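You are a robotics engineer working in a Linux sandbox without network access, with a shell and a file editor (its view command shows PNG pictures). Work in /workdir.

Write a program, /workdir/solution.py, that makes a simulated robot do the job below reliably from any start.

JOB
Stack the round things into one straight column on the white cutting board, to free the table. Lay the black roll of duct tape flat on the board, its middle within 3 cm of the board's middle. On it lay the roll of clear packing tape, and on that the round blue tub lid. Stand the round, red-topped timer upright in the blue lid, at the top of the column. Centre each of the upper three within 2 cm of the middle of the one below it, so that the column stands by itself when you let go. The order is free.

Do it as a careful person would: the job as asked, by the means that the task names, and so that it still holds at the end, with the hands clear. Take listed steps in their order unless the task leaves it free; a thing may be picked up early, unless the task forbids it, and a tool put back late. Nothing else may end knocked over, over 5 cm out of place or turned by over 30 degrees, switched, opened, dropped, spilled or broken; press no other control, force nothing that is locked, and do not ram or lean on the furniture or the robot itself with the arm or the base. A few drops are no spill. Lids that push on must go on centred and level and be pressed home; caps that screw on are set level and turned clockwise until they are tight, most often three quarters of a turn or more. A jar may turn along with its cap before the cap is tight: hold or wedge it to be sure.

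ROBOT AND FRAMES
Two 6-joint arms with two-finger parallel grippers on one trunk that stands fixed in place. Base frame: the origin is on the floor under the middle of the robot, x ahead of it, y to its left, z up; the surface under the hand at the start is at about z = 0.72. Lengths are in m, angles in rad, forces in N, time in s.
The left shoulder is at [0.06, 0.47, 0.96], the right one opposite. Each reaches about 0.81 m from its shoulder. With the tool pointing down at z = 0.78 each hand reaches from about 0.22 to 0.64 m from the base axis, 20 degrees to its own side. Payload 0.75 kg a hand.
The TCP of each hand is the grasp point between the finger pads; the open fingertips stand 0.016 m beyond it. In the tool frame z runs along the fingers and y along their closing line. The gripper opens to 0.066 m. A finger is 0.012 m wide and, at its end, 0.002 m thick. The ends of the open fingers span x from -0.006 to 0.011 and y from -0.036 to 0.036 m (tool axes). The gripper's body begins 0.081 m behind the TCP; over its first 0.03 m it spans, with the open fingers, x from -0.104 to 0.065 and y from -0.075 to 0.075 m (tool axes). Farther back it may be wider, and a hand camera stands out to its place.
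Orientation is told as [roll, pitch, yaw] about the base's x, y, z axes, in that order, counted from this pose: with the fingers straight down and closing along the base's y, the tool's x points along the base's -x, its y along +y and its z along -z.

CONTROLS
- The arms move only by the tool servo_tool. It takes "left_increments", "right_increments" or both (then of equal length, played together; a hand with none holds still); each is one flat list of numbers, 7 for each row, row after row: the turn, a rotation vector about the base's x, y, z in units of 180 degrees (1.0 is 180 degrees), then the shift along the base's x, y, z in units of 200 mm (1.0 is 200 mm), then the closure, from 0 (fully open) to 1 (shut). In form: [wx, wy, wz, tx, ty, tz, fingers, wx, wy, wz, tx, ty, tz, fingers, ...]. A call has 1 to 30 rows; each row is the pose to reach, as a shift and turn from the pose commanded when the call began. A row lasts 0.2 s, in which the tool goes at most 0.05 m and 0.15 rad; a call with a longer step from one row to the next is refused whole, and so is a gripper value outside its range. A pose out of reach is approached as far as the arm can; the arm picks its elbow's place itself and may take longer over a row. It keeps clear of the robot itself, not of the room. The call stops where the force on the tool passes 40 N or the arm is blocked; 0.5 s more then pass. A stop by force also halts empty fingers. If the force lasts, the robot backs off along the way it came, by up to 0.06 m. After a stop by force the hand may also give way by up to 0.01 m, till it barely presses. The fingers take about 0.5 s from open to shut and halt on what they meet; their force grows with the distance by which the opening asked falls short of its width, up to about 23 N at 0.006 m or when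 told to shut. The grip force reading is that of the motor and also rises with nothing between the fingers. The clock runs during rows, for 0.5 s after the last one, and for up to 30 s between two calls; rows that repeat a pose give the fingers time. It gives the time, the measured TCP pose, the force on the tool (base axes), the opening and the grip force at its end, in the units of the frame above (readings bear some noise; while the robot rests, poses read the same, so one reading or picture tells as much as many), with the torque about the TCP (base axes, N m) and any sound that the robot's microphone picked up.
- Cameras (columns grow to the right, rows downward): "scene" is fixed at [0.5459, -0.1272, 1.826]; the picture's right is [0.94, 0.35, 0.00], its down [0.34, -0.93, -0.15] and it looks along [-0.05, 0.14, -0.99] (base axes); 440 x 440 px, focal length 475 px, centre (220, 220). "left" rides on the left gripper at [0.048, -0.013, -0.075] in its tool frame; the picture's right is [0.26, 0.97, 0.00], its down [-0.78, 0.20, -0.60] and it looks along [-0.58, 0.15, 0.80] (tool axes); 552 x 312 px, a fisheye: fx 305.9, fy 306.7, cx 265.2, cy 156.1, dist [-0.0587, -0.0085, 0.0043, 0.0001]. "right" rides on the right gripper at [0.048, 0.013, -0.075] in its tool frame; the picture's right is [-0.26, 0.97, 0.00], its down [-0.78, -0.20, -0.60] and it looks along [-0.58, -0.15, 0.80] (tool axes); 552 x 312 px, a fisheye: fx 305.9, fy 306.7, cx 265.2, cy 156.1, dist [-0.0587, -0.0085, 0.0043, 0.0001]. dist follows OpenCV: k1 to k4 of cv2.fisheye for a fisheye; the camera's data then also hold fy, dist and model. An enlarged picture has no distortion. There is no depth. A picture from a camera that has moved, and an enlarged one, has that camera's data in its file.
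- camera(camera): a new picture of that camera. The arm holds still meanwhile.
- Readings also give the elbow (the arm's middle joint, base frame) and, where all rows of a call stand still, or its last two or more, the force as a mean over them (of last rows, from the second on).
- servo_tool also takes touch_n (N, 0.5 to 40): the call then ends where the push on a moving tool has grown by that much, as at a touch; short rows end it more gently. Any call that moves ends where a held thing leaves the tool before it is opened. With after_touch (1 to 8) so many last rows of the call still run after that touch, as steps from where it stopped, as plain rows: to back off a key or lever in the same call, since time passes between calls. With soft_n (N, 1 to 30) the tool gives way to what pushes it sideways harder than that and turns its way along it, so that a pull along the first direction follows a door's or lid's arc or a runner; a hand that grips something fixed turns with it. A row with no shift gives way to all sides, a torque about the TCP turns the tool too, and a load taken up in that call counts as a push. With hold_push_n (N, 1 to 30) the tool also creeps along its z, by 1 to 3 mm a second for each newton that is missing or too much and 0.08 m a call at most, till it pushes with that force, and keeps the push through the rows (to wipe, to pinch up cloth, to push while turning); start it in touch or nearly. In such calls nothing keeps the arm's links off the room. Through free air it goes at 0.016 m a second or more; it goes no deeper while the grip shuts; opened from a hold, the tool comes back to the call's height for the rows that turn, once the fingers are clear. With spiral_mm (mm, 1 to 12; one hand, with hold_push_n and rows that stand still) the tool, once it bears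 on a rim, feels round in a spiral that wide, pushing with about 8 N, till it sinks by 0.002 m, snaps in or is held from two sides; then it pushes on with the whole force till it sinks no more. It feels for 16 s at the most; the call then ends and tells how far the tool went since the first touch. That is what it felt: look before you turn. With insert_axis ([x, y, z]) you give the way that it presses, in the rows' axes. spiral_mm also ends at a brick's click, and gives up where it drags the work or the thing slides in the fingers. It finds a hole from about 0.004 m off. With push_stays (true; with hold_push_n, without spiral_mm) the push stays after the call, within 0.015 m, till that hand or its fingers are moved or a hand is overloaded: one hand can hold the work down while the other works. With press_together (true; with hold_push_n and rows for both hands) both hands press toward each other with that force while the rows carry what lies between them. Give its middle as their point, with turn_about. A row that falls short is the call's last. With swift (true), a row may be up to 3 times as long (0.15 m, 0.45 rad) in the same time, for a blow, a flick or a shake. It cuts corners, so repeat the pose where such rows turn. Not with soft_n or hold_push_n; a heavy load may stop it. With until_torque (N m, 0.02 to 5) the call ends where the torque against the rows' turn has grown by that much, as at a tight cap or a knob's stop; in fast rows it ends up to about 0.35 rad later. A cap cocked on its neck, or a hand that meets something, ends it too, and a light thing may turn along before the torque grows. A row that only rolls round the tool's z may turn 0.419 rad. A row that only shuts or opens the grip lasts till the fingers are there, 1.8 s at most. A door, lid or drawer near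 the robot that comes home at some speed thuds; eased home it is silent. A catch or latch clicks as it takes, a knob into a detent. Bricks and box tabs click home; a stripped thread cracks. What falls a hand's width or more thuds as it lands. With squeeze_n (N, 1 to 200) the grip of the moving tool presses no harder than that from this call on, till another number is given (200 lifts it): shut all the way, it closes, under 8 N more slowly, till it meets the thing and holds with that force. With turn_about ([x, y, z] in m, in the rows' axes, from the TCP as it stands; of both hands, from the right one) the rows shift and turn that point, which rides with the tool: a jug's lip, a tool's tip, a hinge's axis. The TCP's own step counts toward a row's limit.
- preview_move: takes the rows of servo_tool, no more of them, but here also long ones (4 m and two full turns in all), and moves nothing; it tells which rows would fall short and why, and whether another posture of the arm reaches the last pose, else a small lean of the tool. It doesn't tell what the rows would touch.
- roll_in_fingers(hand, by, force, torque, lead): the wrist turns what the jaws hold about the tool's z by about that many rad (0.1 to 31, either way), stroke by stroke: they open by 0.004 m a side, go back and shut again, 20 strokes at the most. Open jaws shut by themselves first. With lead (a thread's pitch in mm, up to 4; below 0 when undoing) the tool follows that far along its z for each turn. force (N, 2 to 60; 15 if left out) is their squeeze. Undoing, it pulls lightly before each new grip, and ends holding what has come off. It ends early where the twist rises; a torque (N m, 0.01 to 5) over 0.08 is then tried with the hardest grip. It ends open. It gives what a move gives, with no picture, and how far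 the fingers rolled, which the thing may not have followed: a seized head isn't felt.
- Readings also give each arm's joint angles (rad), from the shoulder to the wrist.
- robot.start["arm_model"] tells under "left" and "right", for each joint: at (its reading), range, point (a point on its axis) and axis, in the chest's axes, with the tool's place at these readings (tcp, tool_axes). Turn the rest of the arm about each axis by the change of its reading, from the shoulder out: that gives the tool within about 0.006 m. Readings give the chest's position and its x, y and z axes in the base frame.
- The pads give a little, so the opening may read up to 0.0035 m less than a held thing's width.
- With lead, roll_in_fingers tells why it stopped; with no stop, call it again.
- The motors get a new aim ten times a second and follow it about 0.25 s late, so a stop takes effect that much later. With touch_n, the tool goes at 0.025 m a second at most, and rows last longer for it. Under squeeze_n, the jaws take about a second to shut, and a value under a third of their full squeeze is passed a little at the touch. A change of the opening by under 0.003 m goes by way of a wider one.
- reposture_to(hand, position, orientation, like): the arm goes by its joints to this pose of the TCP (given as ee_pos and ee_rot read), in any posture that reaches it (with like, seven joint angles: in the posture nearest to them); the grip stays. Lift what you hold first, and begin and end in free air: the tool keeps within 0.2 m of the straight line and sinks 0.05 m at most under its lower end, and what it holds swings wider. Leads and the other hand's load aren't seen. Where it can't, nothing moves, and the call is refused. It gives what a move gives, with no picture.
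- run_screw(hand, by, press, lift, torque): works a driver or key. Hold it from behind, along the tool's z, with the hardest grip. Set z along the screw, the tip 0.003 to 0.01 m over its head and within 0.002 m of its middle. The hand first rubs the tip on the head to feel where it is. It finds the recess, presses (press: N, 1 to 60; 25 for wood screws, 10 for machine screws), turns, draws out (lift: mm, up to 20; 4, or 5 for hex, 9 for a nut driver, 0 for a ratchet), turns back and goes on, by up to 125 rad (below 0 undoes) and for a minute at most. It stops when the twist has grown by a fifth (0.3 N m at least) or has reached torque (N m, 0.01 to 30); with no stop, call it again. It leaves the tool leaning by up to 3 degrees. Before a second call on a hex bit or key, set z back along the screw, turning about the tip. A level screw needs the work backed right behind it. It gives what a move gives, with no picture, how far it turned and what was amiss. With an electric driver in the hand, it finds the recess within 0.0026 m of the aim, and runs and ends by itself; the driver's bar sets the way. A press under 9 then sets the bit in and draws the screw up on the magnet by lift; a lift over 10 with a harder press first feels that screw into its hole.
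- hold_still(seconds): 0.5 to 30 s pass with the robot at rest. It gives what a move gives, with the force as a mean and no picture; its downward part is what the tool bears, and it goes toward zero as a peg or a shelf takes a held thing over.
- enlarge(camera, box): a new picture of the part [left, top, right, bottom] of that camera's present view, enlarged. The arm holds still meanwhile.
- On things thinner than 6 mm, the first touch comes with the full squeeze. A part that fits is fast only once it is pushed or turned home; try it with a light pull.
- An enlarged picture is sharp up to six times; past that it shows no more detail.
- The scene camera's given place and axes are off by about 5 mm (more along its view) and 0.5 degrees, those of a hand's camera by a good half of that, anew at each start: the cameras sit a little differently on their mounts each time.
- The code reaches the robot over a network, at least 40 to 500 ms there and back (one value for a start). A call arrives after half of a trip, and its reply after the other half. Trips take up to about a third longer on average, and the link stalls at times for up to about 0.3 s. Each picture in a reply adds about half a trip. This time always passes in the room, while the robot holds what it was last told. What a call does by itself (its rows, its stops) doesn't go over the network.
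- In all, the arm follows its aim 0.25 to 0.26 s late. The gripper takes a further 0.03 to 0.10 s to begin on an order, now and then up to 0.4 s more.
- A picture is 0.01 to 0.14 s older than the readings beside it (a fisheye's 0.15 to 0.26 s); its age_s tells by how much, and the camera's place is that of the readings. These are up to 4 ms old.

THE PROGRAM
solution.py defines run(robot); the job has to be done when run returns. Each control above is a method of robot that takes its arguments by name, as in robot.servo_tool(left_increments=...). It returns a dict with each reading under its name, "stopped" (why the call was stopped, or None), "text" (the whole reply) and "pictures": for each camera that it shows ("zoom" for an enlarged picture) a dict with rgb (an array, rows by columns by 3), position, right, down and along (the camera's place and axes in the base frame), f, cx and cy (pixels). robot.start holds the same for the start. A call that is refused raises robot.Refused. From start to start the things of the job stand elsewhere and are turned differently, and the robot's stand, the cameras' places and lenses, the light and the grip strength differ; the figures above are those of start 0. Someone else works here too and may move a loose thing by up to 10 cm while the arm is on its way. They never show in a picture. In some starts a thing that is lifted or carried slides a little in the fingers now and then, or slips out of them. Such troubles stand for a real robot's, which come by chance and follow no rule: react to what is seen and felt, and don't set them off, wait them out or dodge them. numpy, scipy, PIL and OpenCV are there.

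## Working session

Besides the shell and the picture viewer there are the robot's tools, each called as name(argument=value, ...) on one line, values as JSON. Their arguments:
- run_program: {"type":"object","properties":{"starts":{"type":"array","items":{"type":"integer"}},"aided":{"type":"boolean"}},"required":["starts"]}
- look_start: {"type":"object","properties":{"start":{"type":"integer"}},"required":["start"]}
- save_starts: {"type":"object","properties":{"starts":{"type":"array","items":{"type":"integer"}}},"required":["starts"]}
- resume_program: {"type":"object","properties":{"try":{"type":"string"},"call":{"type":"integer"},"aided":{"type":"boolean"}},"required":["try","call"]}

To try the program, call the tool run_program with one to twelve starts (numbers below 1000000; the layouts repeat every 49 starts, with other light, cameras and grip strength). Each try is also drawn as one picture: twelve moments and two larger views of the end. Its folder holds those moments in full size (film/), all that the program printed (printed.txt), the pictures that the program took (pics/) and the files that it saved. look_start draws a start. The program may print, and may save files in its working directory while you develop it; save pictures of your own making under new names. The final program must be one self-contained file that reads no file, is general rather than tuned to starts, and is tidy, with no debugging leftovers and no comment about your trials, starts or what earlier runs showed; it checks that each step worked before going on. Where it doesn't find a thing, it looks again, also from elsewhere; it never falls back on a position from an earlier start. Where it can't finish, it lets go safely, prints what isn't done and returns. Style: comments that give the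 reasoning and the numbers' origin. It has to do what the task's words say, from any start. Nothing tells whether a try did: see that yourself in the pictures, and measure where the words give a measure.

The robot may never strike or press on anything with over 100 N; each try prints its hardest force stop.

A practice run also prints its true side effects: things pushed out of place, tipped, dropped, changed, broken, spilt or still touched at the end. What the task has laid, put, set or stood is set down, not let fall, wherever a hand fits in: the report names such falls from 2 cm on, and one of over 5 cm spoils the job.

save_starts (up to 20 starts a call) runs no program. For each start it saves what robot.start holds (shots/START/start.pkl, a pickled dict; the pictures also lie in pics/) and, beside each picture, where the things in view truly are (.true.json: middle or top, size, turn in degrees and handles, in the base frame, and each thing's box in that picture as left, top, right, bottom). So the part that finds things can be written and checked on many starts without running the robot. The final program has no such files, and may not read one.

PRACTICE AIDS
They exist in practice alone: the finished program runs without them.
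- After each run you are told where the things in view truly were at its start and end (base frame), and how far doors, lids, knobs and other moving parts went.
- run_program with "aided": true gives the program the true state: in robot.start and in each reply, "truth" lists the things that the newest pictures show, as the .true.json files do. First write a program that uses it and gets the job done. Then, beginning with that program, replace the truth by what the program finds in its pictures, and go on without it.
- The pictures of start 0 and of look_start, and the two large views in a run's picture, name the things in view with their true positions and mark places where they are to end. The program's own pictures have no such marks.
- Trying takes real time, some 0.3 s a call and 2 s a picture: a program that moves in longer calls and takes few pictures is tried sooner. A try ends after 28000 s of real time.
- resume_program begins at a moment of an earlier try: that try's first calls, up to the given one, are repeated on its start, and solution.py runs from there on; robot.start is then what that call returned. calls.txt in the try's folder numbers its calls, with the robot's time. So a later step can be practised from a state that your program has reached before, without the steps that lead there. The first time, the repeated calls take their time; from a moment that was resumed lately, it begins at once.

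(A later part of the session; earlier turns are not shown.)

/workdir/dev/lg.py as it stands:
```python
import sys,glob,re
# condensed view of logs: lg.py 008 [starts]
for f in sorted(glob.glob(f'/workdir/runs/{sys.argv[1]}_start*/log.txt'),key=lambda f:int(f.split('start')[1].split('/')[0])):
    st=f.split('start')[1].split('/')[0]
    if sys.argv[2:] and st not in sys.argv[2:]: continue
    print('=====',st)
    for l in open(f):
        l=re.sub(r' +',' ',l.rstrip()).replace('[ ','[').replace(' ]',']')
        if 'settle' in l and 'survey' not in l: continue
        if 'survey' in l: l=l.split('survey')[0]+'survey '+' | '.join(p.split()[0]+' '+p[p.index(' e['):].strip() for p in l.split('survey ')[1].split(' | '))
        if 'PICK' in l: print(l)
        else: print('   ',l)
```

run_program(starts=[0,2,22], aided=true)

```text
start 0: the program ran to its end; ended at 239 s after 157 calls; force stops 0; side effects: none; picture: runs/008_start0/film.png
truly, at the start (base frame, m): duct tape middle [0.681, 0.3, 0.744], turned -73.0 degrees; cutting board top [0.479, -0.006, 0.731], turned -88.0 degrees; packing tape roll middle [0.332, 0.326, 0.744], turned 116.0 degrees; tub lid middle [0.565, -0.283, 0.729], turned 90.0 degrees; kitchen timer middle [0.354, -0.324, 0.737], turned -108.0 degrees; cutting board middle [0.479, -0.006, 0.726], turned -88.0 degrees; loose tape end middle [0.32, 0.256, 0.744], turned to 0.0 degrees (shut -12.0, open 100.0); steel ruler middle [0.456, 0.201, 0.721], turned -179.0 degrees; tape strip middle [0.594, 0.423, 0.72], turned -110.0 degrees; timer dial middle [0.354, -0.324, 0.768], turned to 0.0 degrees (shut 0.0, open 355.0)
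truly, at the end (base frame, m): duct tape middle [0.483, -0.013, 0.755], turned -111.0 degrees; packing tape roll middle [0.479, -0.014, 0.803], turned 2.0 degrees; tub lid middle [0.483, -0.005, 0.836], turned 107.0 degrees; kitchen timer middle [0.482, -0.002, 0.849], turned -142.0 degrees; tape machine lever middle [0.418, -0.695, 0.833], turned to -0.0 degrees (shut 0.0, open 65.0); tape machine cover middle [0.363, -0.605, 0.799], turned to -0.0 degrees (shut 0.0, open 105.0); glue gun switch middle [0.412, -0.828, 0.83], slid to 0.0 (shut 0.0, open 0.007); glue stick in the gun middle [0.383, -0.877, 0.825], slid to 0.0 (shut 0.0, open 0.055); hot glue gun middle [0.428, -0.8, 0.774], turned 60.0 degrees; glue gun trigger middle [0.422, -0.81, 0.763], turned to -0.0 degrees (shut 0.0, open 20.0); tape machine middle [0.408, -0.605, 0.76], turned -90.0 degrees; pencil middle [0.43, -0.465, 0.724], turned 7.0 degrees; hot glue gun plug middle [0.41, -1.078, 0.86], turned -180.0 degrees; hot glue gun cord middle [0.407, -1.0, 0.744]; five-cornered cardboard offcut middle [0.505, -0.916, 0.722], turned -78.0 degrees; marker pen middle [0.615, -0.681, 0.729], turned -55.0 degrees
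truly, parts that move: loose tape end turns from -12 (shut) to 100 (open) degrees: 0 at the start, -1.2 to 0 on the way, -0.3 at the end; timer dial turns from 0 (shut) to 355 (open) degrees: 0 at the start, 0 to 0 on the way, 0 at the end; tape machine lever turns from 0 (shut) to 65 (open) degrees: -0 at the start, -0 to -0 on the way, -0 at the end; tape machine cover turns from 0 (shut) to 105 (open) degrees: -0 at the start, -0 to -0 on the way, -0 at the end; glue gun switch slides from 0 (shut) to 7 (open) mm: 0 at the start, 0 to 0 on the way, 0 at the end; glue stick in the gun slides from 0 (shut) to 55 (open) mm: 0 at the start, 0 to 0 on the way, 0 at the end; glue gun trigger turns from 0 (shut) to 20 (open) degrees: -0 at the start, -0 to -0 on the way, -0 at the end; end of the front tape strip turns from 0 (shut) to 150 (open) degrees: -0.1 at the start, -0.1 to -0.1 on the way, -0.1 at the end
Trouble: the left hand's camera does not show the packing tape where it was
Trouble: the tub lid does not show in the scene camera
Trouble: the tub lid does not show in the scene camera
Trouble: the tub lid does not show in the scene camera

start 2: the program ran to its end; ended at 310 s after 190 calls; force stops 0; side effects: none; picture: runs/008_start2/film.png
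truly, at the start (base frame, m): duct tape middle [0.675, 0.358, 0.744], turned 157.0 degrees; cutting board top [0.529, -0.075, 0.731], turned -88.0 degrees; packing tape roll middle [0.492, 0.235, 0.744], turned -102.0 degrees; tub lid middle [0.723, -0.336, 0.729], turned 100.0 degrees; kitchen timer middle [0.491, -0.306, 0.737], turned 41.0 degrees; cutting board middle [0.529, -0.075, 0.726], turned -88.0 degrees; timer dial middle [0.491, -0.306, 0.768], turned to 0.0 degrees (shut 0.0, open 355.0); steel ruler middle [0.506, 0.132, 0.721], turned -180.0 degrees; pencil middle [0.48, -0.415, 0.724], turned 7.0 degrees
truly, at the end (base frame, m): duct tape middle [0.534, -0.076, 0.755], turned 94.0 degrees; packing tape roll middle [0.534, -0.076, 0.803], turned -139.0 degrees; tub lid middle [0.535, -0.072, 0.836], turned 115.0 degrees; kitchen timer middle [0.533, -0.078, 0.849], turned 31.0 degrees; tape machine lever middle [0.468, -0.645, 0.833], turned to -0.0 degrees (shut 0.0, open 65.0); glue gun switch middle [0.461, -0.778, 0.83], slid to 0.0 (shut 0.0, open 0.007); glue stick in the gun middle [0.433, -0.827, 0.825], slid to 0.0 (shut 0.0, open 0.055); tape machine cover middle [0.413, -0.555, 0.799], turned to -0.0 degrees (shut 0.0, open 105.0); hot glue gun middle [0.478, -0.75, 0.774], turned 60.0 degrees; tape machine middle [0.458, -0.555, 0.76], turned -90.0 degrees; hot glue gun plug middle [0.46, -1.028, 0.86], turned 180.0 degrees; hot glue gun cord middle [0.457, -0.95, 0.744]; five-cornered cardboard offcut middle [0.555, -0.866, 0.722], turned -78.0 degrees
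truly, parts that move: timer dial turns from 0 (shut) to 355 (open) degrees: 0 at the start, 0 to 0 on the way, 0 at the end; tape machine lever turns from 0 (shut) to 65 (open) degrees: -0 at the start, -0 to -0 on the way, -0 at the end; glue gun switch slides from 0 (shut) to 7 (open) mm: 0 at the start, 0 to 0 on the way, 0 at the end; glue stick in the gun slides from 0 (shut) to 55 (open) mm: 0 at the start, 0 to 0 on the way, 0 at the end; tape machine cover turns from 0 (shut) to 105 (open) degrees: -0 at the start, -0 to -0 on the way, -0 at the end; glue gun trigger turns from 0 (shut) to 20 (open) degrees: -0 at the start, -0 to -0 on the way, -0 at the end; loose tape end turns from -12 (shut) to 100 (open) degrees: 0 at the start, -12 to 0 on the way, -11.9 at the end; end of the front tape strip turns from 0 (shut) to 150 (open) degrees: -0.1 at the start, -0.1 to -0.1 on the way, -0.1 at the end

start 22: the program ran to its end; ended at 299 s after 163 calls; force stops 0; side effects: none; picture: runs/008_start22/film.png
truly, at the start (base frame, m): duct tape middle [0.651, 0.365, 0.744], turned 91.0 degrees; cutting board top [0.571, 0.02, 0.731], turned 92.0 degrees; packing tape roll middle [0.475, 0.295, 0.744], turned -9.0 degrees; tub lid middle [0.614, -0.326, 0.729], turned -3.0 degrees; kitchen timer middle [0.362, -0.243, 0.737], turned -175.0 degrees; timer dial middle [0.362, -0.243, 0.768], turned to 0.0 degrees (shut 0.0, open 355.0); cutting board middle [0.571, 0.02, 0.726], turned 92.0 degrees; pencil middle [0.43, -0.415, 0.724], turned 7.0 degrees; steel ruler middle [0.506, 0.208, 0.721], turned -180.0 degrees
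truly, at the end (base frame, m): duct tape middle [0.575, 0.024, 0.755], turned 111.0 degrees; packing tape roll middle [0.578, 0.022, 0.803], turned 47.0 degrees; tub lid middle [0.582, 0.021, 0.836], turned -30.0 degrees; kitchen timer middle [0.571, 0.022, 0.849], turned -155.0 degrees; tape machine lever middle [0.418, -0.645, 0.833], turned to -0.0 degrees (shut 0.0, open 65.0); glue gun switch middle [0.411, -0.778, 0.83], slid to 0.0 (shut 0.0, open 0.007); glue stick in the gun middle [0.383, -0.827, 0.825], slid to 0.0 (shut 0.0, open 0.055); tape machine cover middle [0.363, -0.555, 0.799], turned to -0.0 degrees (shut 0.0, open 105.0); hot glue gun middle [0.428, -0.75, 0.774], turned 60.0 degrees; glue gun trigger middle [0.422, -0.76, 0.763], turned to -0.0 degrees (shut 0.0, open 20.0); tape machine middle [0.408, -0.555, 0.76], turned -90.0 degrees; hot glue gun plug middle [0.41, -1.028, 0.86], turned 180.0 degrees; hot glue gun cord middle [0.407, -0.95, 0.744]; five-cornered cardboard offcut middle [0.505, -0.866, 0.722], turned -78.0 degrees; pencil middle [0.43, -0.415, 0.724], turned 7.0 degrees; cardboard patch middle [0.6, -0.712, 0.722], turned -5.0 degrees
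truly, parts that move: timer dial turns from 0 (shut) to 355 (open) degrees: 0 at the start, 0 to 0 on the way, 0 at the end; tape machine lever turns from 0 (shut) to 65 (open) degrees: -0 at the start, -0 to -0 on the way, -0 at the end; glue gun switch slides from 0 (shut) to 7 (open) mm: 0 at the start, 0 to 0 on the way, 0 at the end; glue stick in the gun slides from 0 (shut) to 55 (open) mm: 0 at the start, 0 to 0 on the way, 0 at the end; tape machine cover turns from 0 (shut) to 105 (open) degrees: -0 at the start, -0 to -0 on the way, -0 at the end; glue gun trigger turns from 0 (shut) to 20 (open) degrees: -0 at the start, -0 to -0 on the way, -0 at the end; end of the front tape strip turns from 0 (shut) to 150 (open) degrees: -0.1 at the start, -0.1 to -0.1 on the way, -0.1 at the end; loose tape end turns from -12 (shut) to 100 (open) degrees: 0 at the start, -0.7 to 0 on the way, -0.7 at the end
Trouble: stopped in row 15 (left hand): the held thing left the tool; the commanded pose is now the measured one
```

```bash
cd /workdir && python dev/lg.py 008 | grep -v survey | cut -c1-170; python dev/lg.py 008 22| grep survey | cut -c1-200
```

```text
===== 0
[8 11] PICK duct tape left cost 0.05 tilt 0.38 side 1 h 0.09->-0.70 [675.3 306.5 720.] -> [471. -2.6 731.5] want [7.1 48. 35.8]
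    [10 24] sight d [5.9 -10.9 0.7] e [0.2 -4.4 0.7]
    [14 29] sight d [-1.4 3.7 0.6] e [-1.2 -0.8 1.3]
    [19 38] gripped w 17.9 tcp-true [1. 46.7 37.5] F 23.2
    [24 47] carried w 17.9 tcp-true [2. 45.5 37.7] tilt 1
    [33 56] feel True [-1.8 -3.1 -2.2 -1.8 -2.3 0. 0.]
    [33 56] down at [1.6 -2.3 2.1] w 17.9
[42 68] PICK packing tape left cost 0.34 tilt 0.38 side -1 h 0.44->-1.31 [324.2 331.9 720.] -> [477.5 -9.4 779.5] want [7.1 -45. 35.8]
    [44 75] sight d [3. -4.6 -4.] e [-2.6 -3.9 -4.]
    [46 79] Trouble: the left hand's camera does not show the packing tape where it was
[52 85] PICK packing tape left cost 0.28 tilt 0.38 side -1 h 0.52->-1.31 [372. 367.5 720.] -> [477.5 -9.4 779.5] want [7.1 -45. 35.8]
    [54 92] sight d [3.4 -4.8 -3.2] e [-2. -3.8 -3.2]
    [57 96] sight d [0.6 3.3 1.9] e [-1.4 -0.6 -1.4]
    [60 103] gripped w 14.9 tcp-true [-0. -43.5 33.9] F 22.9
    [65 113] carried w 14.9 tcp-true [6.3 -44.9 37.] tilt 2
    [72 120] feel True [-3.2 -3.2 -1.1 -0.4 -1.6 -0.3]
    [72 120] down at [2. -0.3 0.6] w 14.8
[81 134] PICK tub lid right cost 0.05 tilt 0.30 side -1 h 0.00->0.44 [560.6 -279.9 720.] -> [473.6 -9.7 827.5] want [1.2 -54. 24.6]
    [83 141] sight d [3.4 2. -2.4] e [4.7 0.8 -2.4]
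    [87 146] sight d [-5.9 -4.6 -2.2] e [-1.3 -3.8 -4.6]
    [90 149] sight d [0.9 -0.2 -0.8] e [-0.4 -4. -5.4]
    [94 156] gripped w 3.5 tcp-true [-4.2 -56. 19.5] F 23.3
    [96 162] carried w 3.5 tcp-true [-5.7 -58.3 22.8] tilt 1
    [104 170] feel True [-2.4 -4.7 -2. -1.6 -1.7 0. -0.1]
    [104 170] down at [0.8 1.5 -3.2] w 3.5
[112 183] PICK timer right cost 0.33 tilt 0.38 side 0 h 1.48->0.79 [348.7 -321.8 720.] -> [477. -1.7 829.5] want [0. 0. 33.8]
    [114 189] sight d [-7.2 11.2 -2.] e [-8.6 5.6 -2.]
    [116 192] sight d [4.3 1.1 2.4] e [-4.4 6.7 0.4]
    [118 194] sight d [0.2 -0.3 -0.] e [-4.2 6.4 0.4]
    [120 199] gripped w 61.2 tcp-true [2.5 -0.9 33.9] F 23.4
    [126 210] carried w 61.2 tcp-true [-6.1 -5.5 31.2] tilt 4
    [136 220] feel True [-2.2 -1.4 -0.5 -2.5 -2.6 -0.5 -0.3]
    [136 220] down at [2.2 3.1 0.9] w 61.2
    [144 230] Trouble: the tub lid does not show in the scene camera
    [149 230] Trouble: the tub lid does not show in the scene camera
    [154 230] Trouble: the tub lid does not show in the scene camera
===== 2
[8 8] PICK duct tape left cost 1.03 tilt 0.30 side -1 h -0.52->-1.13 [671.8 362.2 731.5] -> [357.5 -51.1 731.5] want [6.6 -48. 35.6]
    [10 22] sight d [3.5 -4.2 -11.6] e [0.4 -0. -0.1]
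    [14 27] sight d [-0. 0.1 0.1] e [0.3 0. 0.1]
    [18 34] gripped w 19.5 tcp-true [0.2 -46.8 35.4] F 28.8
    [24 47] carried w 19.5 tcp-true [0.3 -47.5 35.1] tilt 0
    [33 56] feel True [-2.3 -2.9 -3.6 -2.8 -1.4 0. -0.5 -0.1]
    [33 56] down at [-0. -0.1 0.1] w 19.5
[44 72] PICK duct tape right cost 0.01 tilt 0.30 side -1 h 0.87->0.61 [351.1 -55.1 731.5] -> [515.9 -73.8 731.5] want [6.6 -48. 35.6]
    [46 80] sight d [1.9 -6.1 -1.1] e [-0.2 -0.5 -0.6]
    [49 84] sight d [0.5 -0.2 0.9] e [0.4 -0.7 0.2]
    [52 90] gripped w 19.5 tcp-true [-0.4 -47.9 34.5] F 28.4
    [56 96] carried w 19.5 tcp-true [-0.4 -47.5 34.9] tilt 1
    [65 105] feel True [-1.4 -2. -4.7 -3.3 -1.6 -0.1 0.1 0.]
    [65 105] down at [0.8 1.2 -0.6] w 19.6
[75 119] PICK packing tape left cost 1.02 tilt 0.22 side 1 h -0.26->-0.87 [479.3 237.2 720.] -> [380.2 11.1 731.5] want [5.2 45. 35.4]
    [77 126] sight d [3.5 -0.8 -0.7] e [0.2 0.3 -0.7]
    [81 132] sight d [0.1 -0.1 -0.3] e [0.3 0.3 -1.]
    [83 138] gripped w 14.7 tcp-true [2.9 45.3 36.5] F 28.7
    [87 145] carried w 14.7 tcp-true [2.4 45.2 37.1] tilt 0
    [97 154] feel True [-2.7 -3.8 -2.7 -2.1 -0.6 -0.2 0.1]
    [97 154] down at [2.2 -4.2 1.1] w 14.6
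[107 169] PICK packing tape right cost 0.05 tilt 0.30 side -1 h 0.44->0.52 [383.2 3.5 731.5] -> [522.9 -72. 779.5] want [6.6 -45. 35.6]
    [109 178] sight d [2.4 -1.7 -1.2] e [0.4 0. -0.7]
    [112 183] sight d [0.4 -0.8 0.3] e [0.8 -0.7 -0.4]
    [115 189] gripped w 13.7 tcp-true [2.7 -45.1 34.7] F 29.4
    [120 196] carried w 13.6 tcp-true [1.9 -44.5 34.7] tilt 1
    [129 205] feel True [-1.7 -2. -3.4 -2.7 -2. 0. -0.3 0.1]
    [129 205] down at [1.3 0.2 -0.2] w 13.6
[138 219] PICK tub lid right cost 0.20 tilt 0.53 side 1 h 0.61->0.79 [711.3 -334.7 720.] -> [523.7 -72.8 827.5] want [-0.4 54. 24.9]
    [140 226] sight d [6. 4.5 -1.3] e [2.2 -0. -1.3]
    [143 230] sight d [-0.6 -1. 1.1] e [1.7 -1.1 -0.2]
    [150 241] gripped w 3.5 tcp-true [-5.2 50.9 23.6] F 28.9
    [152 248] carried w 3.4 tcp-true [-4.4 51.3 24.7] tilt 2
    [157 253] feel True [0.4 0.6 -1.1]
    [157 253] down at [1.8 0.4 9.4] w 3.4
[164 266] PICK timer right cost 0.09 tilt 0.38 side 0 h 0.87->0.70 [478.3 -302.6 720.] -> [522.9 -69.4 829.5] want [0. 0. 33.8]
    [166 272] sight d [3.2 2.5 -3.7] e [1.7 0.2 -3.7]
    [168 275] sight d [-0.5 -0.4 2.2] e [1.2 -0.2 -1.5]
    [172 282] gripped w 60.8 tcp-true [1.7 -0.4 34.3] F 28.9
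    [176 290] carried w 60.8 tcp-true [2.6 -0.1 34.2] tilt 0
    [183 297] feel True [-3.7 -2.7 -2.5 -0.5 0.1 -0.1]
    [183 297] down at [1.6 1.1 2.5] w 60.8
===== 22
[8 9] PICK duct tape left cost 0.27 tilt 0.60 side 1 h -0.35->-0.44 [647.2 373.5 731.5] -> [566.3 30.9 731.5] want [9.6 48. 35.7]
    [10 24] sight d [4.3 -8. -12.1] e [0.5 0.5 -0.6]
    [15 31] sight d [1. 3.8 0.5] e [1.5 4.3 -0.1]
    [20 40] gripped w 21.3 tcp-true [0.8 52.3 38.5] F 32.1
    [21 44] STOP stopped in row 15 (left hand): the held thing left the tool; the commanded pose is now the measured one
    [21 44] Trouble: stopped in row 15 (left hand): the held thing left the tool; the commanded pose is now the measured one
[29 52] PICK duct tape left cost 0.32 tilt 0.60 side 1 h -0.35->-0.35 [631.3 290. 731.5] -> [566.3 30.9 731.5] want [9.6 48. 35.7]
    [31 62] sight d [-0.3 -3.4 -11.8] e [0.3 1.4 -0.3]
    [36 68] sight d [0.8 3.9 -0.3] e [1. 5.2 -0.6]
    [40 77] gripped w 19.6 tcp-true [3.3 51.5 32.7] F 32.2
    [45 86] carried w 19.2 tcp-true [4. 51.7 33.1] tilt 2
    [55 97] feel True [-4.5 -2.4 -1. -4.6 -0.3 -0.2 0.]
    [55 97] down at [1.1 0.3 -0.5] w 19.2
[65 112] PICK packing tape left cost 0.55 tilt 0.60 side 1 h -1.22->-0.35 [470.7 308. 720.] -> [570.3 33.6 779.5] want [9.6 45. 35.7]
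    [67 121] sight d [-0.9 -9.5 1.] e [-0.1 -0.8 1.]
    [71 128] sight d [3.9 2.5 1.8] e [3.7 1.7 2.8]
    [75 136] gripped w 16.1 tcp-true [4.6 50.2 38.9] F 32.4
    [80 145] carried w 16.1 tcp-true [3.6 50.1 35.9] tilt 3
    [84 150] feel True [0.3 0. -0.5]
    [84 150] down at [0.5 0.6 12.7] w 16.1
[93 164] PICK tub lid right cost 1.07 tilt 0.75 side -1 h 0.87->0.44 [608.1 -318.6 720.] -> [574.1 31.1 827.5] want [-0.9 -54. 24.2]
    [95 172] sight d [-2.3 3.5 -3.9] e [-5.4 6.2 -3.9]
    [97 176] sight d [-0.9 -2.1 -1.] e [-6.3 4.1 -4.9]
    [100 183] gripped w 1.8 tcp-true [-3.3 -45.4 20.9] F 31.7
    [105 193] carried w 1.6 tcp-true [-3.8 -46.3 34.] tilt 1
    [109 198] feel True [-0.2 -0.2 -0.7]
    [109 198] down at [0.5 -0. 12.7] w 1.6
[117 212] PICK timer right cost 1.40 tilt 0.15 side 0 h 0.70->0.79 [354.9 -234.3 720.] -> [422.7 -84.3 731.5] want [0. 0. 33.]
    [119 218] sight d [5.3 -1.6 -3.1] e [-1.6 3.1 -3.1]
    [122 223] sight d [-1.6 1.4 2.5] e [-3.2 4.5 -0.6]
    [125 230] gripped w 60.9 tcp-true [0.7 2.4 33.1] F 31.7
    [128 235] carried w 60.9 tcp-true [2.1 0.9 32.2] tilt 1
    [133 241] feel True [0.1 0.2 -0.1]
    [133 241] down at [2.8 1.2 11.3] w 60.9
[139 252] PICK timer left cost 0.38 tilt 0.67 side 0 h -0.96->-0.70 [419.9 -78.9 731.5] -> [576.7 31.2 829.5] want [0. 0. 33.5]
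    [141 260] sight d [-0.7 -0.5 -0.3] e [-0.5 0.9 -0.8]
    [143 263] sight d [5.1 1.2 0.7] e [4.6 2.1 -0.1]
    [145 265] sight d [1.6 -1. -0.9] e [6.2 1.1 -1.]
    [148 272] gripped w 60.7 tcp-true [1. 5.9 31.3] F 32.3
    [151 278] carried w 60.7 tcp-true [0.1 5.3 32.2] tilt 3
    [157 286] feel True [-1.2 -4.2 -0.4 0.3 -0.1]
    [157 286] down at [-0.6 -1.1 2.8] w 60.7
    [8 9] survey duct e[-3.8 8.5 11.5] l0/0 off352 | pack e[-4.4 12.8 0.] l1/0 off188 | tub e[-6.2 7.3 0.] l1/0 off641 | time e[-7.1 8.7 0.] l1/0 off267
    [29 52] survey duct e[-4.7 9. 11.5] l0/0 off267 | pack e[-4.3 13. 0.] l0/0 off162 | tub e[-5.9 7.4 0.] l1/0 off641 | time e[-7.1 8.7 0.] l1/0 off267
    [65 112] survey duct e[-4.7 9.6 0.5] l3/0 off5 | pack e[-4.3 13. 0.] l0/0 off292 | tub e[-5.9 7.4 0.] l1/0 off641 | time e[-7.1 8.7 0.] l1/0 off267
    [93 164] survey duct e[-4.7 9.6 0.5] l3/0 off5 | pack e[-3.9 9.1 0.5] l1/0 off5 | tub e[-5.9 7.4 0.] l1/0 off351 | time e[-7.1 8.7 0.] l1/0 off267
    [117 212] survey duct e[-4.7 9.6 0.5] l3/0 off5 | pack e[-3.9 9.1 0.5] l1/0 off5 | tub e[-4.4 9.2 -0.5] l1/0 off2 | time e[-7.1 8.7 0.] l1/0 off346
    [139 252] survey duct e[-4.7 9.6 0.5] l3/0 off5 | pack e[-3.9 9.1 0.5] l1/0 off5 | tub e[-4.3 9.2 -0.5] l1/0 off3 | time e[-6.1 9.1 -0.5] l0/0 off192
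    [163 297] survey duct e[-4.7 9.6 0.5] l3/0 off5 | pack e[-3.9 9.1 0.5] l1/0 off5 | tub e[-4.5 9.5 0.5] l2/0 off3 | time e[-4. 9.3 -2.5] l1/0 off11
```

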